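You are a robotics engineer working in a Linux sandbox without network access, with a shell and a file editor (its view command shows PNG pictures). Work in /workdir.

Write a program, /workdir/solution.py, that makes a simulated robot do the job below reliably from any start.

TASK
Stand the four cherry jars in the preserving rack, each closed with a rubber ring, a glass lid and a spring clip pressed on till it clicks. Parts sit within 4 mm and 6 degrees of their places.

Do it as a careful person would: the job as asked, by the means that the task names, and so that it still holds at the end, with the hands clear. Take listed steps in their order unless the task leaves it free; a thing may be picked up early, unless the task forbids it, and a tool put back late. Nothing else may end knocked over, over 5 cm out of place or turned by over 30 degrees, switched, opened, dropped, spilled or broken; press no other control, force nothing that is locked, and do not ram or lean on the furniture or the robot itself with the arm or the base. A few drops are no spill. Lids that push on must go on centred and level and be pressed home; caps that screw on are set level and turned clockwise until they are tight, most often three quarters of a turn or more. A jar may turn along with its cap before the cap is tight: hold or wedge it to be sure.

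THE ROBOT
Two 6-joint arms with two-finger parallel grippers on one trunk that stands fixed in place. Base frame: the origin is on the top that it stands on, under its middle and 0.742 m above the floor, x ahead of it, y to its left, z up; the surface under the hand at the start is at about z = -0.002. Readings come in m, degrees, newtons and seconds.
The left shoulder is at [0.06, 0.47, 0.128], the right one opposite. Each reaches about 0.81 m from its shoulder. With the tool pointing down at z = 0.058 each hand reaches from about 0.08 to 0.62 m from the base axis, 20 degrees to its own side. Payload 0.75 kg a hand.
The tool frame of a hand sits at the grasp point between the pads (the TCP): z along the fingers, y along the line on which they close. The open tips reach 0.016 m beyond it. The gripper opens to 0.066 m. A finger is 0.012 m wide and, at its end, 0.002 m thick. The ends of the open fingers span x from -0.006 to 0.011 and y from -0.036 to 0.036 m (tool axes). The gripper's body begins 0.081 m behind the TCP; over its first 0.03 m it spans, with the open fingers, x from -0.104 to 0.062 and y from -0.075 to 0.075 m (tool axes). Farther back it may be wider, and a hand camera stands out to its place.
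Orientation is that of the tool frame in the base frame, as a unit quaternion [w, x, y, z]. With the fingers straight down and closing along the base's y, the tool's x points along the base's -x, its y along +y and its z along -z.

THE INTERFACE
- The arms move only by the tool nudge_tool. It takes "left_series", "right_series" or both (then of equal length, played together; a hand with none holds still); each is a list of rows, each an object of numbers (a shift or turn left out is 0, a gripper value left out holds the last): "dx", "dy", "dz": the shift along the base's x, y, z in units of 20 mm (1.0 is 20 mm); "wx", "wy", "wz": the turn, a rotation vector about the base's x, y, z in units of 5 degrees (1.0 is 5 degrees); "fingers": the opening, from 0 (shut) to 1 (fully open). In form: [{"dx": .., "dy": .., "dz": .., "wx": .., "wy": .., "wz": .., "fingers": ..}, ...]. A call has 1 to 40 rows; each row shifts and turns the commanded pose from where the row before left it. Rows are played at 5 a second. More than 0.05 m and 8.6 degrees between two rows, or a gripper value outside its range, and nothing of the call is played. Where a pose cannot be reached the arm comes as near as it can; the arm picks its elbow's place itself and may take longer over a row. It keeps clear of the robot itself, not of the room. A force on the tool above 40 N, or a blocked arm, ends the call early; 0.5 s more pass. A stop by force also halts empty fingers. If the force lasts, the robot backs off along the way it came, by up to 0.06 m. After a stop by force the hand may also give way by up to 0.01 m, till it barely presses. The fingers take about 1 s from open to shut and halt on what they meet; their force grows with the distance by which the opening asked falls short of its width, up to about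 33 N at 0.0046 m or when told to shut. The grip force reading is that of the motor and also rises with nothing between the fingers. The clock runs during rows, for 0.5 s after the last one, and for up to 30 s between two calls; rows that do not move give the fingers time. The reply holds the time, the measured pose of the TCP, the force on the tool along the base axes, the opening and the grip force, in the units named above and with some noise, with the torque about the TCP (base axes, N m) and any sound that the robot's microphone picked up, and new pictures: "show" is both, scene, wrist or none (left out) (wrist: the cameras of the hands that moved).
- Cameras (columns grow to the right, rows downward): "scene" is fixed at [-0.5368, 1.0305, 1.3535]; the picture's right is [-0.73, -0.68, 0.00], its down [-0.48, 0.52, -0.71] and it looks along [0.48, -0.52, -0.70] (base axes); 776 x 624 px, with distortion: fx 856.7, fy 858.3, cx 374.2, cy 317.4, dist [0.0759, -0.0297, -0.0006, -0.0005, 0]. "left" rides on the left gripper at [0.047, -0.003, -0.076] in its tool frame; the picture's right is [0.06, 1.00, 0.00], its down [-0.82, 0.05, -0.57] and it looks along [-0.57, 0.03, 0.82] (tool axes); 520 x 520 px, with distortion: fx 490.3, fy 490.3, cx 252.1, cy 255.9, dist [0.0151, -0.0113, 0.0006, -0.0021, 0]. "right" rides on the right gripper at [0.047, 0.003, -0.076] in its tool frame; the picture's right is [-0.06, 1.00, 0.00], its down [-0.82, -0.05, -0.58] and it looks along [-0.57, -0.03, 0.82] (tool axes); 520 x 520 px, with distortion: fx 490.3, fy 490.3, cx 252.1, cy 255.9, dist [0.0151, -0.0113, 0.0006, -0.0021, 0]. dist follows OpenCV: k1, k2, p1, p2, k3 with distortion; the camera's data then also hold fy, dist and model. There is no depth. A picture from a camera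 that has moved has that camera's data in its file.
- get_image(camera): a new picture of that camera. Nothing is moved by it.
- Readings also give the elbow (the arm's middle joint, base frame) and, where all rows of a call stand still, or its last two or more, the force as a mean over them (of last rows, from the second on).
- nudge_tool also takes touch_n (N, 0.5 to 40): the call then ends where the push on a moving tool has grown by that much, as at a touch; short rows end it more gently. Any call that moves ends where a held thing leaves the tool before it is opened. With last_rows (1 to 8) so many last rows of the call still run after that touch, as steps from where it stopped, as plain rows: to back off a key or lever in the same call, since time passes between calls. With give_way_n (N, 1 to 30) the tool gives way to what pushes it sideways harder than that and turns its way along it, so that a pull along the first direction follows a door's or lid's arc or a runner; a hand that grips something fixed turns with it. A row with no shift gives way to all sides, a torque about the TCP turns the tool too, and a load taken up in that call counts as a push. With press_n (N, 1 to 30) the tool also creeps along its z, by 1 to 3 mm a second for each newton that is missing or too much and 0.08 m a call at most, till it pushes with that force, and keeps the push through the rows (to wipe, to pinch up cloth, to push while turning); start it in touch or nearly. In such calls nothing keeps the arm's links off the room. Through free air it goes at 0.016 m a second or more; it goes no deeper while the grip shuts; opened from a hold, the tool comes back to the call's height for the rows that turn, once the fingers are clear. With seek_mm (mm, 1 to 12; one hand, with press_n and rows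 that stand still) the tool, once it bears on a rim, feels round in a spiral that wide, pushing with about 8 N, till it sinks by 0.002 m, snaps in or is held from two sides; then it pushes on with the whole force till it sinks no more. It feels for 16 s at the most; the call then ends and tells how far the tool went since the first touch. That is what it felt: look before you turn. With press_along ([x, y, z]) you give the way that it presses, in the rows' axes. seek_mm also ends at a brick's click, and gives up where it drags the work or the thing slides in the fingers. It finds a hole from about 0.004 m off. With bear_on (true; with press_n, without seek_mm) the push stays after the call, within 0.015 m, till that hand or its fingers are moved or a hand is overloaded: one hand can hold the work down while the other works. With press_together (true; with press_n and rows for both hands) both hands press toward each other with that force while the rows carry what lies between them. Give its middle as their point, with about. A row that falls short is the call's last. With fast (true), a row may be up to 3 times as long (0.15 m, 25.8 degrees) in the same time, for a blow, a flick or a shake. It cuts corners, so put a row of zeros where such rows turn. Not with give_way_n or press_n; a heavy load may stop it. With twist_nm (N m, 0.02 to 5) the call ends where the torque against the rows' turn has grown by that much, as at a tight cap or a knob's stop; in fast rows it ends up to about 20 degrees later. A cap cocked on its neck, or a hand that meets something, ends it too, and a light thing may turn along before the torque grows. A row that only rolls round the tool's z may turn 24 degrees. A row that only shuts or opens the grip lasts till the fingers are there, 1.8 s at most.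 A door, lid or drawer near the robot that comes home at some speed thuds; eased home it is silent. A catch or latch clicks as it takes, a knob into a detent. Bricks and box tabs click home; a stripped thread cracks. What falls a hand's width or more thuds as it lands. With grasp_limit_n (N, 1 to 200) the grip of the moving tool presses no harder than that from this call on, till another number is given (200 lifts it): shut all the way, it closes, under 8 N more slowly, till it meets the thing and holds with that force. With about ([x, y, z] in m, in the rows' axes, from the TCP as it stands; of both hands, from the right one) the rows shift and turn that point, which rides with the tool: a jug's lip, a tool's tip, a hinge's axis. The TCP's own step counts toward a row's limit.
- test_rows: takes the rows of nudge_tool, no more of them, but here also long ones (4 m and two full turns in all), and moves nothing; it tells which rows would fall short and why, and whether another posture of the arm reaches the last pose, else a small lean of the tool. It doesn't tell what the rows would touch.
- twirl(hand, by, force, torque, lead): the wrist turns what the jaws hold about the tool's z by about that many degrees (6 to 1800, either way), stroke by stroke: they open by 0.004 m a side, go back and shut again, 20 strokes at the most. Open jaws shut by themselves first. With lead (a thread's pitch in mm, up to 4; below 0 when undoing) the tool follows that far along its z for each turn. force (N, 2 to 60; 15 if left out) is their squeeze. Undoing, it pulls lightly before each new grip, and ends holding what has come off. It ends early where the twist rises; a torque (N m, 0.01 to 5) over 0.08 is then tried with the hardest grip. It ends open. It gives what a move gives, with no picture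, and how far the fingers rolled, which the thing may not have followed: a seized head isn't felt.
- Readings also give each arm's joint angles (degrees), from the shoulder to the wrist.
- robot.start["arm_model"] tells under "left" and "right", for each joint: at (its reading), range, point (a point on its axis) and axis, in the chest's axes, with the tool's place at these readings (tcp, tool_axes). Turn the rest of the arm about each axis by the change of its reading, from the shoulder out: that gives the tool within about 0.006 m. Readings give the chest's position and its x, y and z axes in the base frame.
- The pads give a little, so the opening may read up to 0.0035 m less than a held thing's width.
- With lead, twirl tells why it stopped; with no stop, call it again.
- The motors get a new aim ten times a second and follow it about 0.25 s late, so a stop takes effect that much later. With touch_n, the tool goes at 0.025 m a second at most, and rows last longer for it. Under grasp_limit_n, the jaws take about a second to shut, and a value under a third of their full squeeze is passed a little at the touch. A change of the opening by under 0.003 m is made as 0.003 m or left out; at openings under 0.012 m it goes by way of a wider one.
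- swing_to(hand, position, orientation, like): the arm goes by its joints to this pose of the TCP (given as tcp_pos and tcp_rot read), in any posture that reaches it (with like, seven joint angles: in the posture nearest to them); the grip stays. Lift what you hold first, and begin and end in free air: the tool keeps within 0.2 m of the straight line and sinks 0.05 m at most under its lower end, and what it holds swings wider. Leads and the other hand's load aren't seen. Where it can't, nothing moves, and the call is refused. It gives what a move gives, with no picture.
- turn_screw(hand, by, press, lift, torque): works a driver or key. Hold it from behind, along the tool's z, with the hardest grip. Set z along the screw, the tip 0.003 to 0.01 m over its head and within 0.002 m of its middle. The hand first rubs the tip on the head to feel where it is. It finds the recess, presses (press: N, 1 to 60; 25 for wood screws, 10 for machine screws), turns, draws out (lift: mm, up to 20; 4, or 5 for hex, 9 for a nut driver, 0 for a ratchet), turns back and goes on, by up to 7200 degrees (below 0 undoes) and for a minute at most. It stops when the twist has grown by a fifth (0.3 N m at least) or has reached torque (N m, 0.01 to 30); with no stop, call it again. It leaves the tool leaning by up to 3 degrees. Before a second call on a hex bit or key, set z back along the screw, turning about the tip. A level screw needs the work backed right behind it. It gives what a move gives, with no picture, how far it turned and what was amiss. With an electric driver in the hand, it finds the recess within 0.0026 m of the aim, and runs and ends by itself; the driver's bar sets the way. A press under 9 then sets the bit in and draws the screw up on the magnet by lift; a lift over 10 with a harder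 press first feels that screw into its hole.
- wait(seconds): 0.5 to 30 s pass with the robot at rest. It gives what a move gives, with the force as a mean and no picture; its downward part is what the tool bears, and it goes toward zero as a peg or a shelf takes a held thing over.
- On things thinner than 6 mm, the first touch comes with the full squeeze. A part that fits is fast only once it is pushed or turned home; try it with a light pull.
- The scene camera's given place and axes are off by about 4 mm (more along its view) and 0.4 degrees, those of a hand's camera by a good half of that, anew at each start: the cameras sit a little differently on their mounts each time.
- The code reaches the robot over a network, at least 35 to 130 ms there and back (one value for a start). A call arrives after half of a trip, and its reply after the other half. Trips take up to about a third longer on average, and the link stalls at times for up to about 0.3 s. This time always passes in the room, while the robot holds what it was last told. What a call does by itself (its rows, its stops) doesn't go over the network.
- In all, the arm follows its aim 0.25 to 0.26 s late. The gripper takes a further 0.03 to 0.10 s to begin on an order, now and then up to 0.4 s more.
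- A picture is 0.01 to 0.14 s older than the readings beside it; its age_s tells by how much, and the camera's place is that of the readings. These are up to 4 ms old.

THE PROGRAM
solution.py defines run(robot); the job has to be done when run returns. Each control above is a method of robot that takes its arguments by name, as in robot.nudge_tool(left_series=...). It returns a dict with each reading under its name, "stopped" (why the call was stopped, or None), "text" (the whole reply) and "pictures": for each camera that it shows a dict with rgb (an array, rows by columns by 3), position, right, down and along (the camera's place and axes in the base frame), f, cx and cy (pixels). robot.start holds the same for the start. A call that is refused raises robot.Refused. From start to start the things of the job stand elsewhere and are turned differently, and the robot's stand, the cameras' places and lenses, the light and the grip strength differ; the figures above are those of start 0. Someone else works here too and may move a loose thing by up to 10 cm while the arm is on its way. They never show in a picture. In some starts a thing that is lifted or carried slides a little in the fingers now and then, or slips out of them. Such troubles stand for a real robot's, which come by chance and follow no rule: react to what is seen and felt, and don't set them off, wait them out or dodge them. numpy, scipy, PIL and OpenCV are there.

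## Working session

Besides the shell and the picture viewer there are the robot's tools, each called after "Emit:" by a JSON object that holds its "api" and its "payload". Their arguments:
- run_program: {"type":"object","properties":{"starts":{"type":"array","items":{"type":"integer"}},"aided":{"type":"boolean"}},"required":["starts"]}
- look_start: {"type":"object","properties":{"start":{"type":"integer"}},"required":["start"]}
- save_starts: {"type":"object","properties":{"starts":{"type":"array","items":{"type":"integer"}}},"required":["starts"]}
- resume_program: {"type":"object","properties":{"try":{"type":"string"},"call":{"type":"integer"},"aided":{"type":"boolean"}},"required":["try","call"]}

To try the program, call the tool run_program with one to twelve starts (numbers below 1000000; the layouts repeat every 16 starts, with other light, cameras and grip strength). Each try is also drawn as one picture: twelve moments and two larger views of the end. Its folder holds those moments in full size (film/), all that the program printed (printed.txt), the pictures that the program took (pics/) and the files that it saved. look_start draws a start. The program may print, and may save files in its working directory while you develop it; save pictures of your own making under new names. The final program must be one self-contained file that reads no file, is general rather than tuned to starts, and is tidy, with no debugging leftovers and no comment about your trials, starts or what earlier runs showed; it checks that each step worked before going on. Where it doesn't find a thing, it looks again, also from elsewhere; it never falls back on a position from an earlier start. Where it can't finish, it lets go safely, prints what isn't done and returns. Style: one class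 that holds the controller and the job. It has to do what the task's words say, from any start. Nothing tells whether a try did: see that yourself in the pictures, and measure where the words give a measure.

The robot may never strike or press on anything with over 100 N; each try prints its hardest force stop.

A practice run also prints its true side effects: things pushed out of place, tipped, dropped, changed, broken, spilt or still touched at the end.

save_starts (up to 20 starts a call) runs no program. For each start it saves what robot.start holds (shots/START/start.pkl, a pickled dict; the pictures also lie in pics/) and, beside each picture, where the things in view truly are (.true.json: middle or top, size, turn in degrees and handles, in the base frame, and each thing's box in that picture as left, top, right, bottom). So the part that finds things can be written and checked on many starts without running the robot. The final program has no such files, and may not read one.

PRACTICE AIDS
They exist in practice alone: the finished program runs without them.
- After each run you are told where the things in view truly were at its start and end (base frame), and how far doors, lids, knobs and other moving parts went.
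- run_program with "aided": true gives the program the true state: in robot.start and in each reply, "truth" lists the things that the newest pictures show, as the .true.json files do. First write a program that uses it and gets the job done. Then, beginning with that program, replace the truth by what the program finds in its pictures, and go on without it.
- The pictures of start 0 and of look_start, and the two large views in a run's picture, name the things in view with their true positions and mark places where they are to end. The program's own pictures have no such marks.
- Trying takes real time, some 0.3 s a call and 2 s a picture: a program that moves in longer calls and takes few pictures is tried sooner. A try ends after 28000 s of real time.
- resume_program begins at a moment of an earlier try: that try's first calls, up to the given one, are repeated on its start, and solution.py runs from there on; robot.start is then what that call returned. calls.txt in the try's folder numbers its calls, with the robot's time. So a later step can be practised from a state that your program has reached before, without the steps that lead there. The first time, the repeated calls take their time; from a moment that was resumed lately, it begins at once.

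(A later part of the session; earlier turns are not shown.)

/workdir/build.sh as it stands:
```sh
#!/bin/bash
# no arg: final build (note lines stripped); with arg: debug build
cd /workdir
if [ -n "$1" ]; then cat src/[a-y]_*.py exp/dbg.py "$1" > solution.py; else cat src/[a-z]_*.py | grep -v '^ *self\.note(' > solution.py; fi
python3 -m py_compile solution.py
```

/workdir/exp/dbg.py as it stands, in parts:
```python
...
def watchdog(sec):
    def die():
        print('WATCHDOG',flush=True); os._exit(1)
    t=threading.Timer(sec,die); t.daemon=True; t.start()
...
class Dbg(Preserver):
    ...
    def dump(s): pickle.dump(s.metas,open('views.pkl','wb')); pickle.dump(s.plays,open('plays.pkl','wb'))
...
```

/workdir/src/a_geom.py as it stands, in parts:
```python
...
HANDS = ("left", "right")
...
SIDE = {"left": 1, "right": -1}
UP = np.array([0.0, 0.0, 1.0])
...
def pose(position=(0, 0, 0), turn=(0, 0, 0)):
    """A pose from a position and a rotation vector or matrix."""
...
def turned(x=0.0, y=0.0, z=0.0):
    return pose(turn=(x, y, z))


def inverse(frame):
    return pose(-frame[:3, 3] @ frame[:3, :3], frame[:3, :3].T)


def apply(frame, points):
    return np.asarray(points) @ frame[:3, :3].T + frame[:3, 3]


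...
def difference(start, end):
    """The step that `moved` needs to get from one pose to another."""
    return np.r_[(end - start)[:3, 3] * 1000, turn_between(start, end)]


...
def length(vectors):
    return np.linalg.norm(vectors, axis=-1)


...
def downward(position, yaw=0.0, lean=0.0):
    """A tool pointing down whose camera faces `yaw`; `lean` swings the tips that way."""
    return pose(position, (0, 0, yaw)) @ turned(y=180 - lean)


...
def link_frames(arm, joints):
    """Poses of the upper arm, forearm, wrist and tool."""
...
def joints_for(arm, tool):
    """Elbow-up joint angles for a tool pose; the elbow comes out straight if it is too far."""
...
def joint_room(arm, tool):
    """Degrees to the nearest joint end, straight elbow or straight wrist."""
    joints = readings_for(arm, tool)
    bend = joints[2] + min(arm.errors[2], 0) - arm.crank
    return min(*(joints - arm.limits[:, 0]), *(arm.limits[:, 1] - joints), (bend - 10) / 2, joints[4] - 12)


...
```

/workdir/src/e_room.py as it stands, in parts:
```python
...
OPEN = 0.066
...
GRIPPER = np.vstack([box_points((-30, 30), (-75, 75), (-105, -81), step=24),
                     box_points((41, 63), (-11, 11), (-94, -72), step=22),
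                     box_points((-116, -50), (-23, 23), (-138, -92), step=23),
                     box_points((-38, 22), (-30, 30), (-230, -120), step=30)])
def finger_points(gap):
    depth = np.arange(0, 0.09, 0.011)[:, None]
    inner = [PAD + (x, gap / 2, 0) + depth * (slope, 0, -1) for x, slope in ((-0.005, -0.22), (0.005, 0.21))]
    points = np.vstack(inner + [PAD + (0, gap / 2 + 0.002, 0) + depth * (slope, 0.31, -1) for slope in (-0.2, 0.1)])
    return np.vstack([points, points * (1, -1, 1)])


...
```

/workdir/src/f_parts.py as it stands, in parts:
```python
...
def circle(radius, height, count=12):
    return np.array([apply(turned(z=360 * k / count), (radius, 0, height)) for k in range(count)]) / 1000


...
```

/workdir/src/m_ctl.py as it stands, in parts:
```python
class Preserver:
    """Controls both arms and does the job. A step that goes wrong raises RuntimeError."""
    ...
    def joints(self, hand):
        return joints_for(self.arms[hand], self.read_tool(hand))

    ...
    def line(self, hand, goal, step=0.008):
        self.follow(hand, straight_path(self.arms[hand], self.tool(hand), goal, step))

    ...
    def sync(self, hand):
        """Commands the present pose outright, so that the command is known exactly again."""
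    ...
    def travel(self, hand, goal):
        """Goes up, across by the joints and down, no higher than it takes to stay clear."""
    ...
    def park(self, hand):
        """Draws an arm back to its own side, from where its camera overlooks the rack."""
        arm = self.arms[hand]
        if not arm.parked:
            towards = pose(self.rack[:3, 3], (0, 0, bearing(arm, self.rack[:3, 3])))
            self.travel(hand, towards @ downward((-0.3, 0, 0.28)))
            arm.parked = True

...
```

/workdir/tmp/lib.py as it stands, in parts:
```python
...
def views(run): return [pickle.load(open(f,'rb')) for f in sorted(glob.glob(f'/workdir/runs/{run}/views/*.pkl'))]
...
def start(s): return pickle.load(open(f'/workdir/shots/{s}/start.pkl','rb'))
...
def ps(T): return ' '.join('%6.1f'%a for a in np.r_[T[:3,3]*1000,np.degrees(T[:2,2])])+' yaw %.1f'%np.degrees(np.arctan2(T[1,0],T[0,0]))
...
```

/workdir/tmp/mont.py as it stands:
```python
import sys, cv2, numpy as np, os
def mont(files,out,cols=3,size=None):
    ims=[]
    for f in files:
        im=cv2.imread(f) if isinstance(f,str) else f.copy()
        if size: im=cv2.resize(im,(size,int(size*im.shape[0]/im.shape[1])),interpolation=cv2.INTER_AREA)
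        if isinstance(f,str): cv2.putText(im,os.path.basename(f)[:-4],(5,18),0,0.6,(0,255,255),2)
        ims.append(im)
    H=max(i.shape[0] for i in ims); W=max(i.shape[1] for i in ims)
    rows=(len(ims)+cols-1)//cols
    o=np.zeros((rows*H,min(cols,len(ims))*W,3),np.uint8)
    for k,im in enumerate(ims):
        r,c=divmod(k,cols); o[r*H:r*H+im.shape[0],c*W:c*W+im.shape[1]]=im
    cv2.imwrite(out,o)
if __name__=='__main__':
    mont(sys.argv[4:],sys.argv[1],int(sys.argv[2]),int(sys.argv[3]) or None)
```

```bash
cd /workdir && cat exp/j2.py; cat tmp/lib.py; cat tmp/sub.py; tail -n 30 runs/021_start1/log.txt | cut -c1-200
```

```text
LIMIT=1e9
def G(s,h,P):
    d=(inverse(s.tool(h))@P)[:3,3]*1000
    return '%.1f/%.1f y%.1f d%.0f|'%(s.gap(h)*1000,s.state[h+'_finger_force'],d[1],16-d[2])
def ease(s,h,k):
    a=s.arms[h]; q=joints_for(a,a.command); tq=weight_torques(a,s.joints(h))
    s.send(h,[tool_pose(a,q-(1-k)*a.sense*(PLAY+PLAY_PER_NM*abs(tq)))]); a.sense=a.sense*k
def trial(s,h,part,n,log):
    depth,gap,force=((14,54.8,1),(15,55.3,200),(15.5,54.8,200))[n%3]; a=s.arms[h]; out=[]
    if part.rank<0: s.locate(h,part)
    part.rank=-1
    if angle(part.pose[:3,2],UP)>4 or apart(part.pose,part.home)>0.003:
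        stands=s.stands; s.stands=[k for k in stands if apart(k.pose,part.home)>0.02]
        o=[(s.best_turn(h,RING,g,part.pose,s.posts(part.pose)),g) for g in RING.grips[1:]]; s.stands=stands
        P=max((part.pose@t for t in RING.turns),key=lambda T:T[2,1]); g=RING.grips[4]
        tool=max((P@g.pose,P@g.pose@pose(PAD)@turned(z=180)@pose(-PAD)),key=lambda T:joint_room(a,T))
        log('tilted',ps(part.pose),fmt(difference(part.home,part.pose)[:3]),round(joint_room(a,tool)))
        s.travel(h,tool@BACK); s.fingers(h,0.02); s.creep(h,tool@pose((0,0,-.012))); s.creep(h,tool); s.fingers(h,0,15); held=inverse(s.tool(h))@P
        log('  wall',s.gap(h)); s.line(h,raised(s.tool(h),0.03),0.005)
        T=pose(part.home[:3,3],(0,0,np.degrees(np.arctan2(P[1,0],P[0,0]))))@inverse(held)
        s.line(h,raised(T,0.02)); v=s.look(h); F,sh=refine(RING.outline,[v],v.tool@held,(3,3,3,5,5,1),6); log('  held',fmt(sh),s.gap(h))
        s.creep(h,raised(pose((v.tool@held-F)[:3,3])@T,0.005),0.0007); s.fingers(h,0.014); s.line(h,raised(T,0.05)); s.fingers(h,OPEN); return
    grip=grips((0,0,0),depth,(0,),57,1)[0]
    o=[(s.strain(h,[T@grip.pose],OPEN,s.posts(part.pose))+3*CHANCE.random(),T) for T in (pose(part.pose[:3,3],(0,0,y)) for y in range(-170,170,7))]
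    P=min(o,key=itemgetter(0))[1]
    s.travel(h,P@grip.pose@BACK); v=s.look(h); F,sh=refine(RING.outline,[v],P,(3,3,.5,5,5,.1),6)
    if sh<0.4 or angle(F[:3,2],UP)>3.5: log('redo'); return
    P,sh=fit_outline(RING.outline,[v],P,(2,2,.2,.1,.1,.1))
    ty=min([t for t in s.robot.truth if t['name'].endswith('ring')],key=lambda t:length(P[:3,3]-t['centre']))['yaw']
    g=P@grip.pose; s.creep(h,g@pose((0,0,-.02)),0.0015); s.creep(h,g,0.0008); out.append(G(s,h,P)[8:])
    try:
        if n%2: ease(s,h,0.3); out.append('E'+G(s,h,P)[8:])
        s.fingers(h,gap/1000,force); out.append(G(s,h,P)); g=s.tool(h); held=inverse(g)@P
        for k in (4,8,12,30):
            if s.state[h+'_finger_force']>4: out.append('ABORT'); break
            s.line(h,raised(g,0.001*k),0.005); out.append(G(s,h,P))
        else:
            v=s.look(h); F,sh=refine(RING.outline,[v],v.tool@pose((0,0,.003))@held,(4,4,4,10,10,1),8); out.append('OK d%.1f'%(16-(inverse(v.tool)@F)[2,3]*1000) if sh>0.25 else 'LOST')
            if sh>0.25:
                T=pose((part.home-F)[:3,3])@v.tool; s.creep(h,raised(T,0.007),0.0007); s.line(h,raised(T,0.002))
    except RuntimeError as e: out.append('STOP '+str(e)[30:60])
    log('ABC'[n%3],'yaw%.0f'%((np.degrees(np.arctan2(g[1,1],g[0,1]))-ty+90)%180-90),*out)
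    s.fingers(h,OPEN); s.line(h,raised(g,0.05)); part.pose=P; part.rank=1
def run(robot):
    watchdog(1500); s=Dbg(robot); s.note=lambda *a,**k:0; log=s.log; s.log=lambda *a:0
    s.calibrate(); s.survey(); rings=s.loose(RING)
    for r in rings: r.home=r.pose; r.rank=1
    for n in range(18):
        try: trial(s,'right',rings[n//2%4],n,log)
        except RuntimeError as e:
            log('ERR',e)
            if 'force' in str(e): break
            s.fingers('right',OPEN); s.line('right',raised(s.tool('right'),0.03))
    s.dump()
import glob,pickle,sys,os,json,time
exec(''.join(open(f).read() for f in sorted(glob.glob('/workdir/src/[a-y]_*.py'))))
sys.path.insert(0,'/workdir/tmp')
from mont import mont
np.set_printoptions(precision=4, suppress=True, linewidth=170)
def views(run): return [pickle.load(open(f,'rb')) for f in sorted(glob.glob(f'/workdir/runs/{run}/views/*.pkl'))]
def view(run,n): return pickle.load(open(f'/workdir/runs/{run}/views/{n:03d}.pkl','rb'))
def start(s): return pickle.load(open(f'/workdir/shots/{s}/start.pkl','rb'))
def bgr(v): return np.ascontiguousarray(v.rgb[:,:,::-1])
def prep(v):
    if not hasattr(v,'tree'): find_edges(v)
    return v
def draw(v,outline,T,im=None,col=(0,255,255),k=1):
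    im=bgr(v) if im is None else im
    p,_=outline(apply(inverse(T),v.pose[:3,3]))
    for q in project(v,apply(T,p)):
        if abs(q).max()<3000: cv2.circle(im,tuple(int(a) for a in ((q+0.5)*k-0.5)*16),16,col,-1,cv2.LINE_AA,4)
    return im
def ps(T): return ' '.join('%6.1f'%a for a in np.r_[T[:3,3]*1000,np.degrees(T[:2,2])])+' yaw %.1f'%np.degrees(np.arctan2(T[1,0],T[0,0]))
def V(run,idx=None):
    d=f'/workdir/runs/{run}'; P=[f for f in glob.glob(d+'/pics/*.png') if 'scene' not in f and int(os.path.basename(f).split('_')[0])>0]
    P.sort(key=lambda f:int(os.path.basename(f).split('_')[0])); M=sorted(glob.glob(d+'/views/*.pkl')); out=[]
    M=[pickle.load(open(m,'rb')) for m in M] if M else pickle.load(open(d+'/views.pkl','rb'))
    if len(P)==len(M)+1: P=P[1:]
    if len(P)!=len(M): print('count mismatch',len(P),len(M))
    arms,rack=pickle.load(open(d+'/cal.pkl','rb')) if os.path.exists(d+'/cal.pkl') else (None,None)
    for i in (range(len(M)) if idx is None else idx):
        v=M[i]; j=json.load(open(P[i][:-3]+'json')); j['rgb']=cv2.imread(P[i])[:,:,::-1]; v.rgb=make_view(j).rgb; v.n=i
        if arms: v.pose=true_camera(arms[v.hand],v.joints,v.reported); v.tool=true_tool(arms[v.hand],v.joints); v.rack0=rack
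        find_edges(v); out.append(v)
    return out
def truths(s):
    T={}
    for f in glob.glob(f'/workdir/shots/{s%16}/pics/*.true.json'):
        for t in json.load(open(f))['things']: T[(t['name'],tuple(t['centre']))]=t
    return list(T.values())
KN={k.name:k for k in KINDS}
def show(items,cols=4,size=450,overlay=True,out='m.png'):
    ims=[]
    for run,idx in items:
        for x in V(run,idx):
            im=np.uint8(255*(bgr(x)/255.)**0.8)
            if overlay and x.held: draw(x,KN[x.held[0]].outline,x.tool@x.held[1],im)
            cv2.putText(im,'%s v%d %s'%(run[4:],x.n,x.tag),(5,510),0,0.6,(0,255,0),2); ims.append(im)
    mont(ims,out,cols,size)
def offline(run,n):
    """A Preserver with the state at view n (no robot)."""
    d=f'/workdir/runs/{run}'; m=pickle.load(open(d+'/views.pkl','rb'))[n]; arms,_=pickle.load(open(d+'/cal.pkl','rb'))
    s=Preserver(Record(start=start(int(run.split('start')[1])%16))); s.note=lambda *a,**k:print(*a,{n:np.round(v,2) if np.ndim(v)<2 else ps(v) for n,v in k.items()})
    s.rack,s.card=m.rack,m.card
    s.parts=[Record(kind=KN[n],pose=T,rank=apart(T,s.rack)) for n,T in m.parts]
    for k,ps_ in zip(s.stacks,m.stacks): k.parts=[p for T in ps_ for p in s.parts if np.array_equal(p.pose,T)]
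    for h,a in s.arms.items(): a.__dict__.update(arms[h].__dict__)
    return s,m
class F:
    def __init__(s,f): s.f='/workdir/src/'+f; s.s=open(s.f).read()
    def __enter__(s): return s
    def __exit__(s,e,*a):
        if e is None: open(s.f,'w').write(s.s)
    def sub(s,a,b):
        assert s.s.count(a)==1,(s.s.count(a),a); s.s=s.s.replace(a,b)
    def all(s,a,b):
        assert a in s.s,a; s.s=s.s.replace(a,b)
    def cut(s,a,b,new):
        i=s.s.index(a); j=s.s.index(b,i+1) if b else len(s.s); s.s=s.s[:i]+new+s.s[j:]
 223 c90 v42 ERR a pose was out of reach
 258 c112 v46 B yaw11  y-0.5 d14| E y-0.8 d15| 55.0/0.1 y-0.9 d15| 55.0/0.1 y-0.3 d10| 55.0/0.0 y-0.8 d7| 55.0/0.1 y-1.2 d2| 55.0/0.0 y-0.4 d-15| OK d11.9
 276 c126 v48 C yaw11  y-0.2 d15| 55.0/0.1 y0.4 d16| 55.0/0.1 y1.5 d12| 55.0/0.0 y1.1 d8| 55.0/0.1 y1.1 d4| 55.0/0.0 y1.2 d-14| OK d12.0
 299 c146 v50 A yaw-10  y-0.1 d14| E y-0.3 d14| 54.3/0.9 y-0.2 d14| 54.2/1.0 y-0.1 d10| 54.2/0.3 y0.2 d6| 54.2/1.0 y-0.5 d1| 54.2/0.3 y-0.3 d-16| OK d13.4
 322 c163 v52 B yaw-36  y-0.2 d14| 55.0/0.1 y-0.5 d15| 55.0/0.0 y-1.1 d12| 55.0/0.0 y-1.0 d7| 55.0/0.0 y-1.6 d4| 55.0/0.0 y-1.1 d-14| OK d11.7
 340 c179 v54 C yaw-28  y-0.3 d17| E y-0.4 d17| 55.0/0.1 y-0.4 d17| 55.0/0.0 y-1.2 d13| 55.0/0.2 y-1.3 d10| 55.0/0.0 y-1.4 d5| 55.0/0.0 y-0.9 d-12| OK d14.5
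 362 c194 v56 A yaw-17  y0.6 d14| 54.5/1.5 y1.0 d15| 54.1/0.4 y2.1 d11| 54.2/0.2 y2.3 d7| 54.1/0.3 y2.0 d3| 54.1/0.5 y2.6 d-14| OK d10.5
 387 c212 v58 B yaw9  y-0.2 d15| E y0.0 d15| 55.0/0.0 y-0.0 d15| 55.0/0.0 y-1.3 d12| 55.0/0.1 y-0.9 d8| 55.0/0.1 y-1.0 d4| 55.0/0.0 y-1.1 d-14| OK d11.9
 395 c217 v59 ERR a pose was out of reach
 421 c227 v62 ERR a pose was out of reach
 441 c243 v64 B yaw16  y-0.3 d14| 55.0/0.1 y0.5 d15| 55.0/0.0 y-0.4 d12| 55.0/0.0 y-0.4 d7| 55.0/0.1 y-0.2 d4| 55.0/0.1 y-0.4 d-14| OK d13.7
 463 c262 v66 C yaw-16  y0.1 d15| E y0.4 d15| 55.0/0.0 y0.5 d15| 55.0/0.0 y-0.9 d12| 55.0/0.1 y-0.8 d8| 55.0/0.1 y-1.0 d4| 55.0/0.1 y-1.0 d-14| OK d13.3
 484 c280 v68 A yaw-29  y0.5 d14| 54.3/1.3 y-0.3 d16| 54.2/1.0 y-0.7 d13| 54.2/0.5 y-0.9 d9| 54.2/0.2 y-0.5 d5| 54.2/0.4 y-0.6 d-13| OK d15.9
 507 c296 v70 B yaw-31  y-0.1 d14| E y0.4 d14| 55.0/0.0 y0.3 d14| 55.0/0.0 y0.8 d10| 55.0/0.0 y1.2 d6| 55.0/0.1 y1.0 d3| 55.0/0.1 y1.5 d-15| OK d12.6
 532 c313 v72 C yaw16  y-0.2 d16| 55.0/0.1 y-0.7 d16| 55.0/0.1 y-2.2 d13| 55.0/0.1 y-1.6 d8| 55.0/0.0 y-1.4 d4| 55.0/0.0 y-1.7 d-14| OK d12.9
 553 c332 v74 A yaw15  y-0.5 d14| E y-0.4 d14| 54.6/1.9 y-0.4 d14| 54.5/1.4 y-1.4 d10| 54.3/1.2 y-1.7 d6| 54.3/0.5 y-1.9 d2| 54.3/0.1 y-1.9 d-16| OK d12.8
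 588 c353 v78 B yaw4  y0.5 d16| 55.0/0.1 y-0.1 d16| 55.0/0.0 y0.0 d12| 55.0/0.0 y0.7 d8| 55.0/0.1 y0.8 d4| 55.0/0.1 y0.8 d-13| OK d14.8
 597 c359 v79 ERR a pose was out of reach
```

View /workdir/start0/pics/000_scene.png

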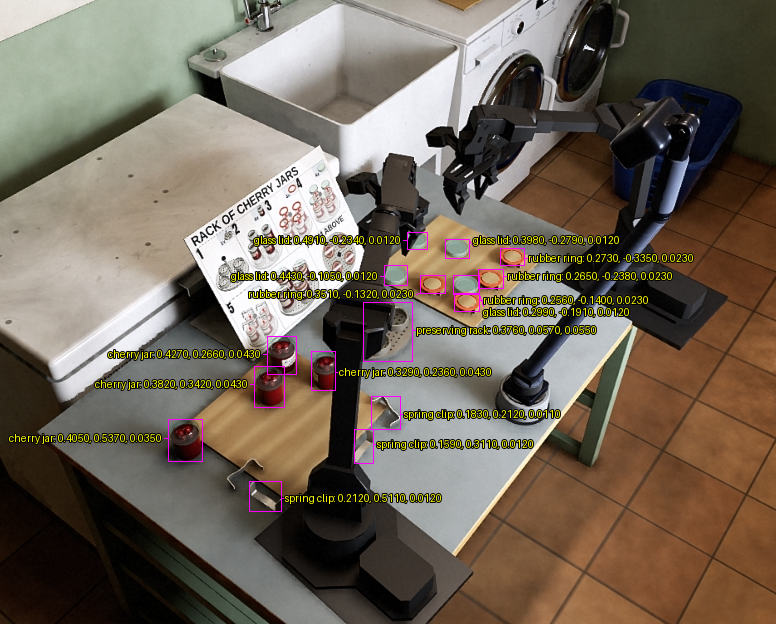

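```bash
cd /workdir && ls runs/021_start1 | head -20; sed -n '88,92p' runs/021_start1/calls.txt | cut -c1-400; grep -h "reach" runs/0*/log.txt | cut -c1-420 | tail -12; cd tmp; python3 -c "
from lib import *
s=start(1); print(s['arm_model']['right']); print(s['text'][:2500])"
```

```text
cal.pkl
calls.txt
film
film.png
log.txt
pics
plays.pkl
printed.txt
solution.py
views.pkl
88 221.3 s nudge_tool
89 221.4 s get_image
90 223.1 s nudge_tool
91 224.1 s nudge_tool
92 225.7 s nudge_tool
 733 c384 v92   TEXT right follow line (176.3 35.7 154.8 t100.7 y-115) ["right hand out of reach, approached as far as the arm can: row 1 (row 1: the arm would meet the robot's body; short by 0.007 m and 3.0 degrees)"]
 733 c384 v92 TROUBLE a pose was out of reach 
 735 c386 v92   TEXT right follow line (176.3 35.7 154.8 t100.7 y-115) ["right hand out of reach, approached as far as the arm can: row 1 (row 1: the arm would meet the robot's body; short by 0.007 m and 3.0 degrees)"]
 735 c386 v92 TROUBLE a pose was out of reach 
 737 c388 v92   TEXT right follow line (176.3 35.7 154.8 t100.7 y-115) ["right hand out of reach, approached as far as the arm can: row 1 (row 1: the arm would meet the robot's body; short by 0.006 m and 3.0 degrees)"]
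 737 c388 v92 TROUBLE a pose was out of reach 
1595 c728 v257   TEXT left follow travel (142.9 240.3 71.1 t142.4 y-45) ["left hand out of reach, approached as far as the arm can: row 32 (row 32: the arm would meet the robot's body; short by 0.005 m and 0.0 degrees)"]
1595 c728 v257 TROUBLE a pose was out of reach 
 223 c90 v42 ERR a pose was out of reach
 395 c217 v59 ERR a pose was out of reach
 421 c227 v62 ERR a pose was out of reach
 597 c359 v79 ERR a pose was out of reach
{'at': [13.53, 1.34, 0.0, 82.45, -0.01, 96.86, 13.48], 'range': [[-175.0, 175.0], [-104.0, 70.0], [0.0, 0.0], [2.0, 178.0], [-175.0, 175.0], [-105.0, 126.0], [-175.0, 175.0]], 'point': [[0.06, -0.47, -0.048], [0.06, -0.47, 0.0], [0.06, -0.47, 0.0], [0.1247, -0.4544, 0.2986], [0.318, -0.4079, 0.3202], [0.4147, -0.3847, 0.331], [0.4135, -0.385, 0.2263]], 'axis': [[0.0, 0.0, 1.0], [-0.2339, 0.9723, 0.0], [0.0, 0.0, 0.0], [-0.2339, 0.9723, 0.0], [0.9666, 0.2325, 0.1081], [-0.2339, 0.9723, -0.0001], [-0.011, -0.0028, -0.9999]], 'slides': [False, False, False, False, False, False, False], 'tcp': [0.4125, -0.3852, 0.1313], 'tool_axes': [[-0.9999, 0.0, 0.0102], [0.0, 1.0, -0.0028], [-0.0102, -0.0028, -0.9999]]}
time: 0.0
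left_tcp_pos: [0.2889, 0.0308, 0.2576]
left_tcp_rot: [-0.003, 0.0, 1.0, 0.006]
left_contact_force: [-0.1, 0.7, -1.4]
left_moment: [0.01, -0.01, 0.01]
left_finger_gap: 0.066
left_finger_force: 0.1
left_joint angles: [62.5, 35.7, 0.0, 30.7, 0.0, 114.4, 62.4]
left_elbow: [0.1629, 0.2721, 0.3372]
right_tcp_pos: [0.4124, -0.3854, 0.2593]
right_tcp_rot: [-0.005, 0.0, 1.0, -0.002]
right_contact_force: [-0.2, 0.8, -0.5]
right_moment: [-0.01, -0.01, 0.01]
right_finger_gap: 0.066
right_finger_force: 0.1
right_joint angles: [13.5, 1.3, 0.0, 82.5, 0.0, 96.9, 13.5]
right_elbow: [0.1251, -0.4539, 0.4271]
chest position: [0.0001, -0.0001, 0.1281]
chest axes: [[1.0, -0.0001, 0.0], [0.0001, 1.0, 0.0], [0.0, 0.0, 1.0]]
```

```bash
cd /workdir && cat > exp/t1.py <<'EOF'
LIMIT=1e9
def run(robot):
    watchdog(500); s=Dbg(robot); n=int(os.getcwd().split('start')[-1]); R=np.random.default_rng(n); out=[]; t0=time.time()
    h=HANDS[n%2]; a=s.arms[h]
    for k in HANDS: s.park(k)
    s.travel(h,pose((*a.shoulder[:2],0),(0,0,-SIDE[h]*30))@downward((0.35,0,0.15))); s.sync(h)
    for k in range(40000):
        if len(out)>=900 or time.time()-t0>440: break
        b=R.uniform(-100,30)*SIDE[h]
        T=pose((*a.shoulder[:2],0),(0,0,b))@downward((R.uniform(0.08,0.55),0,R.uniform(0,0.3)*R.random()),R.uniform(-175,175),R.uniform(-65,65))@turned(x=R.normal(0,5))
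        w=apply(T,(0,0,-0.2)); c=apply(T,GRIPPER)
        if joint_room(a,T)<2: continue
        if min(length((w-a.shoulder)[:2])/0.24,length((c-a.shoulder)[:,:2]).min()/0.18,length(c[:,:2]).min()/0.16)>1: continue
        d=difference(a.command,T); row=dict(zip(("dx","dy","dz","wx","wy","wz"),np.r_[d[:3]/20,d[3:]/5].tolist()))
        try: r=robot.test_rows(**{h+'_series':[row]})
        except robot.Refused as e: r={'text':'REFUSED '+str(e)}
        if len(out)==0: print({k:str(v)[:300] for k,v in r.items()})
        out.append((h,T,joints_for(a,T),r['text']))
    pickle.dump(out,open('tests.pkl','wb')); print(len(out))
EOF
./build.sh exp/t1.py
```

```text
(no output)
```

Emit:
{"api": "run_program", "payload": {"starts": [0,1], "aided": true}}

```text
start 0: the program ran to its end; ended at 58 s after 906 calls; force stops 0; side effects: none; picture: runs/022_start0/film.png
truly, at the start (base frame, m): preserving rack middle [0.376, 0.057, 0.055], turned -76.0 degrees; cherry jar middle [0.427, 0.266, 0.043], turned -85.0 degrees; rubber ring middle [0.256, -0.14, 0.023], turned -85.0 degrees; glass lid middle [0.491, -0.234, 0.012], turned -49.0 degrees; cherry jar middle [0.382, 0.342, 0.043], turned 75.0 degrees; rubber ring middle [0.265, -0.238, 0.023], turned -85.0 degrees; glass lid middle [0.299, -0.191, 0.012], turned -178.0 degrees; cherry jar middle [0.405, 0.537, 0.035], turned 118.0 degrees; rubber ring middle [0.273, -0.335, 0.023], turned -85.0 degrees; glass lid middle [0.443, -0.105, 0.012], turned -37.0 degrees; cherry jar middle [0.329, 0.236, 0.043], turned 140.0 degrees; rubber ring middle [0.351, -0.132, 0.023], turned -85.0 degrees; glass lid middle [0.398, -0.279, 0.012], turned 107.0 degrees; spring clip middle [0.212,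 0.511, 0.012], turned -173.0 degrees; spring clip middle [0.183, 0.212, 0.011], turned -13.0 degrees; spring clip middle [0.159, 0.311, 0.012], turned -81.0 degrees
truly, at the end (base frame, m): preserving rack middle [0.376, 0.057, 0.055], turned -76.0 degrees; cherry jar middle [0.427, 0.266, 0.043], turned -85.0 degrees; rubber ring middle [0.256, -0.14, 0.023], turned -85.0 degrees; glass lid middle [0.491, -0.234, 0.012], turned -49.0 degrees; cherry jar middle [0.382, 0.342, 0.043], turned 75.0 degrees; rubber ring middle [0.265, -0.238, 0.023], turned -85.0 degrees; glass lid middle [0.299, -0.191, 0.012], turned -178.0 degrees; cherry jar middle [0.405, 0.537, 0.035], turned 118.0 degrees; rubber ring middle [0.273, -0.335, 0.023], turned -85.0 degrees; glass lid middle [0.443, -0.105, 0.012], turned -37.0 degrees; cherry jar middle [0.329, 0.236, 0.043], turned 140.0 degrees; rubber ring middle [0.351, -0.132, 0.023], turned -85.0 degrees; glass lid middle [0.398, -0.279, 0.012], turned 107.0 degrees; spring clip middle [0.212, 0.511, 0.012], turned -173.0 degrees; spring clip middle [0.183, 0.212, 0.011], turned -13.0 degrees; spring clip middle [0.159, 0.311, 0.012], turned -81.0 degrees
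{'stopped': 'None', 'text': 'every row is in reach', 'every row is in reach': '', 'truth': "[{'name': 'preserving rack', 'centre': [0.376, 0.057, 0.055], 'size': [0.194, 0.194, 0.114], 'yaw': -76.0, 'tilt': 0, 'foot_top_z': [-0.002, 0.112]}, {'name': 'cherry jar', 'centre': [0.427, 0.266, 0.043], 'size': [0.058, 0.058, 0.073], 'yaw': -85.0, 'tilt': 0, 'foot_top_z': [0.006, 0.079]}, {'name'", 'pictures': '{}'}
900

start 1: the program ran to its end; ended at 83 s after 906 calls; force stops 0; side effects: none; picture: runs/022_start1/film.png
truly, at the start (base frame, m): preserving rack middle [0.336, 0.047, 0.051], turned -93.0 degrees; cherry jar middle [0.419, 0.205, 0.038], turned 54.0 degrees; rubber ring middle [0.174, -0.14, 0.019], turned -89.0 degrees; glass lid middle [0.411, -0.244, 0.008], turned -30.0 degrees; cherry jar middle [0.296, 0.441, 0.038], turned -26.0 degrees; rubber ring middle [0.175, -0.238, 0.019], turned -89.0 degrees; glass lid middle [0.283, -0.201, 0.008], turned 162.0 degrees; cherry jar middle [0.297, 0.309, 0.038], turned 174.0 degrees; rubber ring middle [0.176, -0.336, 0.019], turned -89.0 degrees; glass lid middle [0.364, -0.138, 0.008], turned -89.0 degrees; cherry jar middle [0.335, 0.207, 0.038], turned 86.0 degrees; rubber ring middle [0.269, -0.139, 0.019], turned -89.0 degrees; glass lid middle [0.344, -0.358, 0.008], turned 116.0 degrees; spring clip middle [0.201, 0.405, 0.009], turned -20.0 degrees; spring clip middle [0.031, 0.283, 0.001], turned -143.0 degrees; spring clip middle [0.212, 0.273, 0.009], turned 7.0 degrees
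truly, at the end (base frame, m): preserving rack middle [0.336, 0.047, 0.051], turned -93.0 degrees; cherry jar middle [0.419, 0.205, 0.038], turned 54.0 degrees; rubber ring middle [0.174, -0.14, 0.019], turned -89.0 degrees; glass lid middle [0.411, -0.244, 0.008], turned -30.0 degrees; cherry jar middle [0.296, 0.441, 0.038], turned -26.0 degrees; rubber ring middle [0.175, -0.238, 0.019], turned -89.0 degrees; glass lid middle [0.283, -0.201, 0.008], turned 162.0 degrees; cherry jar middle [0.297, 0.309, 0.038], turned 174.0 degrees; rubber ring middle [0.176, -0.336, 0.019], turned -89.0 degrees; glass lid middle [0.364, -0.138, 0.008], turned -89.0 degrees; cherry jar middle [0.335, 0.207, 0.038], turned 86.0 degrees; rubber ring middle [0.269, -0.139, 0.019], turned -89.0 degrees; glass lid middle [0.344, -0.358, 0.008], turned 116.0 degrees; spring clip middle [0.201, 0.405, 0.009], turned -20.0 degrees; spring clip middle [0.031, 0.283, 0.001], turned -143.0 degrees; spring clip middle [0.212, 0.273, 0.009], turned 7.0 degrees
{'stopped': 'None', 'text': 'every row is in reach', 'every row is in reach': '', 'truth': "[{'name': 'preserving rack', 'centre': [0.336, 0.047, 0.051], 'size': [0.194, 0.194, 0.114], 'yaw': -93.0, 'tilt': 0, 'foot_top_z': [-0.006, 0.108]}, {'name': 'cherry jar', 'centre': [0.419, 0.205, 0.038], 'size': [0.058, 0.058, 0.073], 'yaw': 54.0, 'tilt': 0, 'foot_top_z': [0.002, 0.075]}, {'name':", 'pictures': '{}'}
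900
```

```bash
cd /workdir/tmp && cat > sc.py <<'EOF'
from lib import *
import re,collections
D=pickle.load(open('../runs/022_start0/tests.pkl','rb'))+pickle.load(open('../runs/022_start1/tests.pkl','rb'))
print(collections.Counter(re.sub(r'[-\d.]+','#',d[3])[:230] for d in D).most_common(12))
EOF
python3 sc.py
```

```text
[('every row is in reach', 1112), ("left hand would fall short: row # (row #: the arm would meet the robot's body; short by # m and # degrees; no clear posture reaches the last pose from here)", 184), ("right hand would fall short: row # (row #: the arm would meet the robot's body; short by # m and # degrees; no clear posture reaches the last pose from here)", 173), ("left hand would fall short: row # (row #: the arm would meet the robot's body; short by # m and # degrees; no clear posture reaches the last pose from here; it does with the tool turned by [#, #, #] degrees about the base axes)", 105), ("right hand would fall short: row # (row #: the arm would meet the robot's body; short by # m and # degrees; no clear posture reaches the last pose from here; it does with the tool turned by [#, #, #] degrees about the base axes)", 95), ('left hand would fall short: row # (row #: joint # at its end (# is at the shoulder); short by # m and # degrees; another posture of the arm reaches the last pose)', 52), ('right hand would fall short: row # (row #: joint # at its end (# is at the shoulder); short by # m and # degrees; another posture of the arm reaches the last pose)', 44), ('left hand would fall short: row # (row #: joint # at its end (# is at the shoulder); short by # m and # degrees; no clear posture reaches the last pose from here)', 8), ('right hand would fall short: row # (row #: joint # at its end (# is at the shoulder); short by # m and # degrees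; no clear posture reaches the last pose from here)', 7), ('left hand would fall short: row # (row #: joint # at its end (# is at the shoulder); short by # m and # degrees; no clear posture reaches the last pose from here; it does with the tool turned by [#, #, #] degrees about the base ax', 5), ('right hand would fall short: row # (row #: joint # at its end (# is at the shoulder); short by # m and # degrees; no clear posture reaches the last pose from here; it does with the tool turned by [#, #, #] degrees about the base a', 4), ("right hand would fall short: row # (row #: the arm can't take that pose from this posture; short by # m and # degrees; another posture of the arm reaches the last pose)", 3)]
```

```bash
cd /workdir/tmp && cat > sc.py <<'EOF'
from lib import *
import re,collections
D=pickle.load(open('../runs/022_start0/tests.pkl','rb'))+pickle.load(open('../runs/022_start1/tests.pkl','rb'))
s=Preserver(Record(start=start(0)))
def seg(P,a,b):
    t=np.clip((P-a)@(b-a)/((b-a)@(b-a)),0,1); return length(P-a-t[:,None]*(b-a))
X=[];Y=[];I=[]
for h,T,q,t in D:
    if 'every' not in t and 'body' not in t: continue
    a=s.arms[h]; P=apply(T,np.vstack([GRIPPER,finger_points(OPEN)])); U,Fo,W,_=link_frames(a,q)
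    cam=apply(T,GRIPPER[GRIPPER[:,2]>-0.14])
    X.append([seg(P,a.shoulder*(1,1,-1),a.shoulder).min(),seg(P,a.shoulder,Fo[:3,3]).min(),seg(cam,Fo[:3,3],W[:3,3]*0.6+Fo[:3,3]*0.4).min(),length(P[:,:2]).min(),P[:,2].min()]); Y.append('body' in t); I.append((h,T,q,t))
X=np.array(X)*1000;Y=np.array(Y)
print(len(Y),Y.mean())
for j,n in enumerate(['base','upper','fore','post','z']):
    others=np.delete(X-[130,110,0,130,5],j,1).min(1)>0
    e=np.arange(-30,200,10); print(n,' '.join('%d:%d/%d'%(lo,Y[m].sum(),m.sum()) for lo in e for m in [others&(X[:,j]>=lo)&(X[:,j]<lo+10)] if m.any()))
m=Y&((X-[130,110,0,130,5]).min(1)>0)
for i in np.nonzero(m)[0][:25]: print(X[i].round(),I[i][2].round(),(I[i][1][:3,3]*1000).round(),re.findall('short by [^;]*',I[i][3]))
pickle.dump((X,Y,I),open('sc.pkl','wb'))
EOF
python3 sc.py
```

```text
1673 0.3353257621040048
base 100:1/3 110:5/44 120:0/44 130:0/43 140:0/62 150:0/53 160:0/39 170:0/46 180:0/21 190:0/21
upper 100:0/1 110:0/3 120:0/23 130:0/70 140:0/59 150:0/39 160:0/45 170:0/44 180:0/15 190:0/14
fore 20:0/1 30:0/2 40:0/4 50:0/11 60:0/6 70:0/18 80:0/16 90:0/27 100:0/25 110:0/27 120:0/21 130:0/38 140:0/36 150:0/49 160:0/37 170:0/22 180:0/10 190:0/5
post 0:33/52 10:13/22 20:4/14 30:4/12 40:0/13 50:0/18 60:0/12 70:0/18 80:0/17 90:0/15 100:0/23 110:0/20 120:0/24 130:0/22 140:0/23 150:0/23 160:0/9 170:0/10 180:0/13 190:0/7
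z -30:0/6 -20:0/58 -10:0/43 0:0/39 10:0/25 20:0/28 30:0/21 40:0/24 50:0/21 60:0/24 70:0/21 80:0/19 90:0/18 100:0/19 110:0/17 120:0/12 130:0/7 140:0/15 150:0/4 160:0/10 170:0/7 180:0/8 190:0/13
```

```bash
cd /workdir/tmp && cat > sc2.py <<'EOF'
from lib import *
import re
X,Y,I=pickle.load(open('sc.pkl','rb'))
s=Preserver(Record(start=start(0)))
ok=X[:,3]>45
# free space: union of all gripper points of accepted poses in waist frame (radius, z)
im=np.full((700,900,3),255,np.uint8)
for i in np.nonzero(ok&~Y)[0]:
    h,T,q,t=I[i]; a=s.arms[h]
    for P,c in ((GRIPPER,(0,0,0)),(finger_points(OPEN),(0,0,255))):
        P=apply(turned(z=-q[0]),apply(T,P)-a.shoulder*(1,1,0))*1000
        for p in P: cv2.circle(im,(int(length(p[:2])*3),int(650-p[2]*2)),1,c,-1)
for r in range(0,300,20): cv2.line(im,(r*3,0),(r*3,700),(200,200,200)); cv2.putText(im,str(r),(r*3,690),0,0.4,(255,0,0))
for z in range(0,320,40): cv2.line(im,(0,650-z*2),(900,650-z*2),(200,200,200)); cv2.putText(im,str(z),(2,650-z*2),0,0.4,(255,0,0))
cv2.imwrite('m.png',im[:,:600])
e=np.arange(40,130,5)
print(' '.join('%d:%d/%d'%(lo,Y[m].sum(),m.sum()) for lo in e for m in [ok&(X[:,0]>=lo)&(X[:,0]<lo+5)] if m.any()))
for i in np.nonzero(ok&Y&(X[:,0]>85))[0]:
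    h,T,q,t=I[i]; a=s.arms[h]; P0=np.vstack([GRIPPER,finger_points(OPEN)]); P=apply(T,P0); k=length((P-a.shoulder)[:,:2]).argmin()
    print(X[i].round()[:3],q.round()[1:],(P0[k]*1000).round(),'z%.0f'%(P[k,2]*1000),re.findall('short by ([^;]*)',t)[0][:5])
P=pickle.load(open('../runs/021_start1/plays.pkl','rb')); M=pickle.load(open('../runs/021_start1/views.pkl','rb'))
for v in (41,58,61,78): print(ps(M[v].tool),M[v].joints.round())
EOF
python3 sc2.py
```

```text
40:23/24 45:28/30 50:33/35 55:26/32 60:27/37 65:19/25 70:28/35 75:23/40 80:22/45 85:24/44 90:13/32 95:10/30 100:13/44 105:5/41 110:7/45 115:5/41 120:0/34 125:0/31
[101. 107. 152.] [ 12. 151.  49.  67.  17.] [ 30. -75. -81.] z84 0.02 
[100. 100. 123.] [ -4. 152. -43.  60. 156.] [-30. -75. -81.] z99 0.016
[101.  97. 140.] [  5. 163. -88.  49. 167.] [  30.  -75. -105.] z42 0.007
[89. 91. 91.] [  9. 151. -45.  76. 163.] [-30. -75. -81.] z106 0.066
[ 97.  97. 154.] [-19. 155. -24.  44. 126.] [ -30.  -75. -105.] z123 0.014
[ 89.  89. 160.] [-25. 151.  10.  57.  86.] [-30. -75. -81.] z130 0.004
[100. 106. 176.] [-17. 159.  49.  41.  45.] [ -30.  -75. -105.] z88 0.069
[ 88. 132. 141.] [ 17. 138.  13.  78.   9.] [  9. -33.  16.] z8 0.045
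[115. 116. 127.] [  9. 140.  30.  86.  14.] [  6. -42.  -6.] z65 0.009
[ 87.  82. 130.] [-28. 146.  -0.  85.  -8.] [ 63.  11. -72.] z187 0.021
[ 87.  98. 142.] [  6. 146. -22.  73. -26.] [ 4. 35. 16.] z17 0.072
[116. 102.  54.] [   8.  135.   23.   94. -170.] [-1. 33. 16.] z68 0.005
[ 88.  88. 146.] [-26. 151.   2.  55. 118.] [ -30.  -75. -105.] z155 0.023
[ 98. 112. 148.] [ -0. 162. -76.  45. 151.] [  30.  -75. -105.] z57 0.009
[ 86.  86. 157.] [-36. 154.   8.  61.  27.] [ 30. -75. -81.] z141 0.013
[114.  89.  87.] [  7. 138.  -9.  78. 173.] [-116.  -23.  -92.] z174 0.019
[ 96.  97. 188.] [-14. 160. -89.  19. -64.] [ -38.   30. -230.] z185 0.004
[101. 109. 157.] [  9. 151. -47.  63. -14.] [ 30.  75. -81.] z76 0.014
[ 87.  99. 101.] [ 18. 148. -38.  71. 172.] [-30. -75. -81.] z69 0.073
[ 85.  91. 173.] [-24. 162.  16.  29. 108.] [ -38.  -30. -230.] z220 0.027
[100. 103. 139.] [  -8.  152.   18.   51. -153.] [-30.  75. -81.] z87 0.032
[110. 129. 126.] [  2. 135.   9.  87.  14.] [  9. -33.  16.] z60 0.035
[101.  97.  96.] [-17. 143. -14.  80. 142.] [-30. -75. -81.] z176 0.024
[110. 120. 143.] [ -8. 143. -16.  76. -13.] [ 9. 33. 16.] z44 0.011
[ 92.  86. 154.] [ -6. 167. -85.  40. 148.] [  22.  -30. -230.] z157 0.014
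[103. 125. 152.] [  8. 144. -22.  68. -11.] [ 9. 33. 16.] z-1 0.017
[ 91.  95. 175.] [-18. 156.   2.  46.   1.] [ 63. -11. -72.] z85 0.004
[ 86. 103. 156.] [  2. 161. -69.  62. -22.] [ -30.   75. -105.] z65 0.017
[94. 92. 91.] [ -10.  146.   23.   78. -155.] [-30.  75. -81.] z145 0.025
[112.  92.  63.] [ -1. 135.  -5.  90. 166.] [-116.  -23.  -92.] z224 0.02 
[114. 110.  69.] [ -8. 139. -23.  88. 158.] [ -1. -33.  16.] z82 0.008
[ 90.  94. 112.] [ -3. 150. -24.  66. 161.] [-30. -75. -81.] z101 0.059
[120. 122. 154.] [ -3. 145. -20.  65. -17.] [ 30.  75. -81.] z103 0.042
[101.  84.  66.] [ -11.  139.    4.   89. -162.] [-116.   23.  -92.] z235 0.029
[ 88.  91. 139.] [-13. 152. -19.  54. 138.] [-30. -75. -81.] z105 0.021
[104. 110. 186.] [ -6. 158.  78.  27.  65.] [-116.  -23. -138.] z55 0.004
[ 90.  87. 138.] [-32. 147.   7.  71. -63.] [ 30.  75. -81.] z178 0.004
[109. 112. 152.] [ -7. 153. -33.  45. 130.] [ 10. -75. -81.] z72 0.017
[ 99.  89. 162.] [ -1. 166. -89.  58. -17.] [ -38.   30. -202.] z108 0.082
[ 87.  88. 147.] [ -22.  156.   23.   46. -147.] [ -30.   75. -105.] z120 0.012
[ 91.  91. 148.] [ -9. 151.  37.  67.  33.] [ 30. -75. -81.] z124 0.011
[86. 83. 86.] [-29. 146. -16.  83. 150.] [-30. -75. -81.] z183 0.022
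[ 90. 130. 126.] [ 22. 135.   3.  87.   3.] [  9. -33.  16.] z22 0.024
[ 87.  90. 155.] [-16. 155.  -7.  43. 131.] [-30. -75. -81.] z88 0.047
[ 91. 100. 154.] [  8. 152. -45.  66. -14.] [ 30.  75. -81.] z83 0.026
[93. 91. 84.] [   3.  149.   43.   81. -157.] [-30.  75. -81.] z131 0.025
[ 90.  90. 141.] [-22. 149.   1.  60. 115.] [-30. -75. -81.] z140 0.003
[ 86.  92. 160.] [ -2. 151.  -2.  62.  -6.] [ 63.  11. -72.] z95 0.052
[118. 133. 140.] [ 17. 139. -28.  77. -14.] [ 5. 38.  5.] z14 0.004
[88. 86. 87.] [ 15. 142. -22.  78. 172.] [  4. -35.  16.] z5 0.047
[105. 115. 108.] [  4. 134.   0.  96.  -1.] [  9. -33.  16.] z80 0.021
[109. 108. 142.] [ -4. 144.  25.  73.  26.] [ 30. -75. -81.] z129 0.009
[ 98. 107. 169.] [-23. 161.  67.  48.  63.] [ -38.  -30. -230.] z199 0.008
[107. 109. 148.] [  1. 145. -23.  68. -24.] [ 30.  75. -81.] z107 0.016
[117. 124. 106.] [  8. 130.  17.  98.  15.] [  9. -33.  16.] z88 0.006
[ 92.  92. 156.] [-24. 151.  14.  54.  96.] [ -30.  -75. -105.] z152 0.014
[ 93.  98. 183.] [-18. 158.  -5.  33.  59.] [  30.  -75. -105.] z98 0.013
[118. 115.  90.] [ 22. 141. -34.  76. 171.] [-30. -75. -81.] z67 0.008
[ 91.  89. 131.] [-32. 146.   8.  75.  73.] [ 30. -75. -81.] z189 0.006
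[ 86. 119. 123.] [ 12. 137.  -6.  88.  -5.] [ 9. 33. 16.] z45 0.037
[ 88.  91. 173.] [-11. 153.  -3.  22. 170.] [-116.  -23. -138.] z105 0.013
[ 99. 101. 147.] [ -12.  150.   -0.   52. -122.] [-30.  75. -81.] z108 0.014
[ 99. 102. 163.] [ -2. 153.  44.  55.  24.] [  30.  -75. -105.] z104 0.005
[ 98. 102. 142.] [ 11. 147. -39.  75. -18.] [ 30.  75. -81.] z98 0.017
[102. 103. 175.] [-17. 155.  -9.  43. -35.] [ 30.  75. -81.] z89 0.032
[ 90. 115. 115.] [ 12. 135.   7.  93.   6.] [  9. -33.  16.] z57 0.022
[ 91.  86. 134.] [-29. 146.  16.  75.  48.] [ 30. -75. -81.] z181 0.01 
[ 95.  95. 110.] [  -7.  149.   33.   70. -149.] [-30.  75. -81.] z127 0.051
[ 90.  90. 149.] [ -5. 149.  30.  67.  29.] [ 30. -75. -81.] z115 0.012
[108. 119. 191.] [-19. 161.  -2.  25.  14.] [ 63. -11. -94.] z78 0.007
[ 86.  91. 173.] [-23. 164. -59.  43. -60.] [ -30.   75. -105.] z101 0.007
[107. 118. 139.] [  1. 152. -45.  54. 137.] [ 30. -75. -81.] z58 0.004
[91. 81. 87.] [   6.  143.   18.   78. -171.] [-1. 33. 16.] z21 0.037
[101. 101. 147.] [-15. 148.  -5.  55. 115.] [-30. -75. -81.] z121 0.007
[101.  99. 140.] [-12. 146. -27.  72. -43.] [ 30.  75. -81.] z151 0.004
[104. 120. 169.] [ -2. 158. -68.  49. -30.] [ -30.   75. -105.] z65 0.009
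[111.  83.  78.] [  -8.  140.    8.   82. -165.] [-116.   23.  -92.] z213 0.052
 169.1 -338.9   60.8   -0.2   -0.0 yaw -13.9 [  51.  -26.  149.    1.   56. -118.]
 168.1 -339.8   59.4   -0.4   -0.0 yaw -14.2 [  51.  -26.  149.    1.   56. -118.]
 167.4 -339.0   62.6   -0.0   -0.3 yaw -13.8 [  51.  -27.  149.    1.   57. -117.]
 176.1 -341.0   60.2   -0.1   -0.2 yaw 170.7 [ 49. -25. 148.   1.  56.  55.]
```

View /workdir/tmp/m.png

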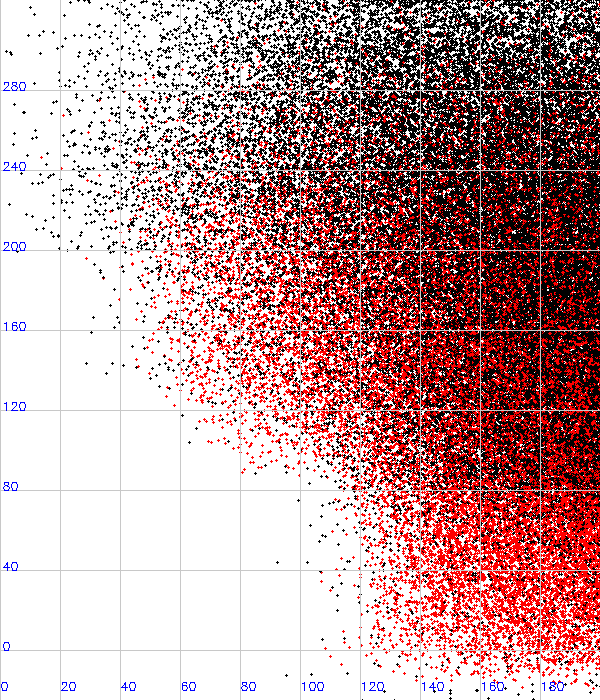

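```bash
cd /workdir/tmp && cat > sc3.py <<'EOF'
from lib import *
X,Y,I=pickle.load(open('sc.pkl','rb'))
s=Preserver(Record(start=start(0)))
ok=X[:,3]>45
P0=np.vstack([GRIPPER,finger_points(OPEN)])
A=[];B=[]
for i in np.nonzero(ok)[0]:
    h,T,q,t=I[i]; a=s.arms[h]; P=apply(T,P0)
    A.append((P-a.shoulder*(1,1,0))*1000); B.append(apply(inverse(link_frames(a,q)[0]),P)*1000)
A=np.array(A);B=np.array(B);Y=Y[ok]
def f(p):
    bx,by,bz,rr,ru,rs=p
    d=np.stack([A[...,0]-bx,abs(A[...,1])-by,A[...,2]-bz],-1); d1=length(np.maximum(d,0))+np.minimum(d.max(-1),0)-rr
    d2=length(B-np.clip(B[...,2:],0,300)*UP)-ru
    d3=length(B)-rs
    return np.minimum(np.minimum(d1,d2),d3).min(1)
from scipy.optimize import minimize
def loss(p):
    d=f(p); return np.minimum(np.logaddexp(0,np.where(Y,d,-d)/2),8).sum()
for p in ([80,80,60,20,50,50],[60,60,40,45,70,60]):
    r=minimize(loss,p,method='Powell',options=dict(maxfev=500)); d=f(r.x); print(r.x.round(1),r.fun,np.sort(d[Y])[-25:].round(),np.sort(d[~Y])[:25].round())
EOF
python3 sc3.py
```

```text
[86.7 75.1 76.9 17.5 49.9 49.6] 209.8550312884065 [ 2.  2.  2.  3.  3.  3.  3.  3.  4.  4.  4.  6.  6.  7.  7.  7.  8.  9. 11. 13. 14. 14. 15. 16. 26.] [-18. -18. -18. -15. -15. -13. -10.  -9.  -7.  -6.  -6.  -5.  -5.  -5.  -5.  -4.  -4.  -3.  -3.  -3.  -2.  -2.  -2.  -2.  -2.]
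[67.2 56.  60.3 41.2 49.8 47. ] 210.08141280156917 [ 1.  2.  2.  2.  2.  2.  3.  3.  4.  4.  5.  5.  6.  7.  7.  8.  8.  9. 10. 11. 13. 15. 15. 17. 25.] [-23. -18. -16. -15. -15. -14. -13. -10.  -9.  -9.  -9.  -9.  -7.  -7.  -6.  -5.  -5.  -4.  -4.  -3.  -2.  -2.  -2.  -1.   0.]
```

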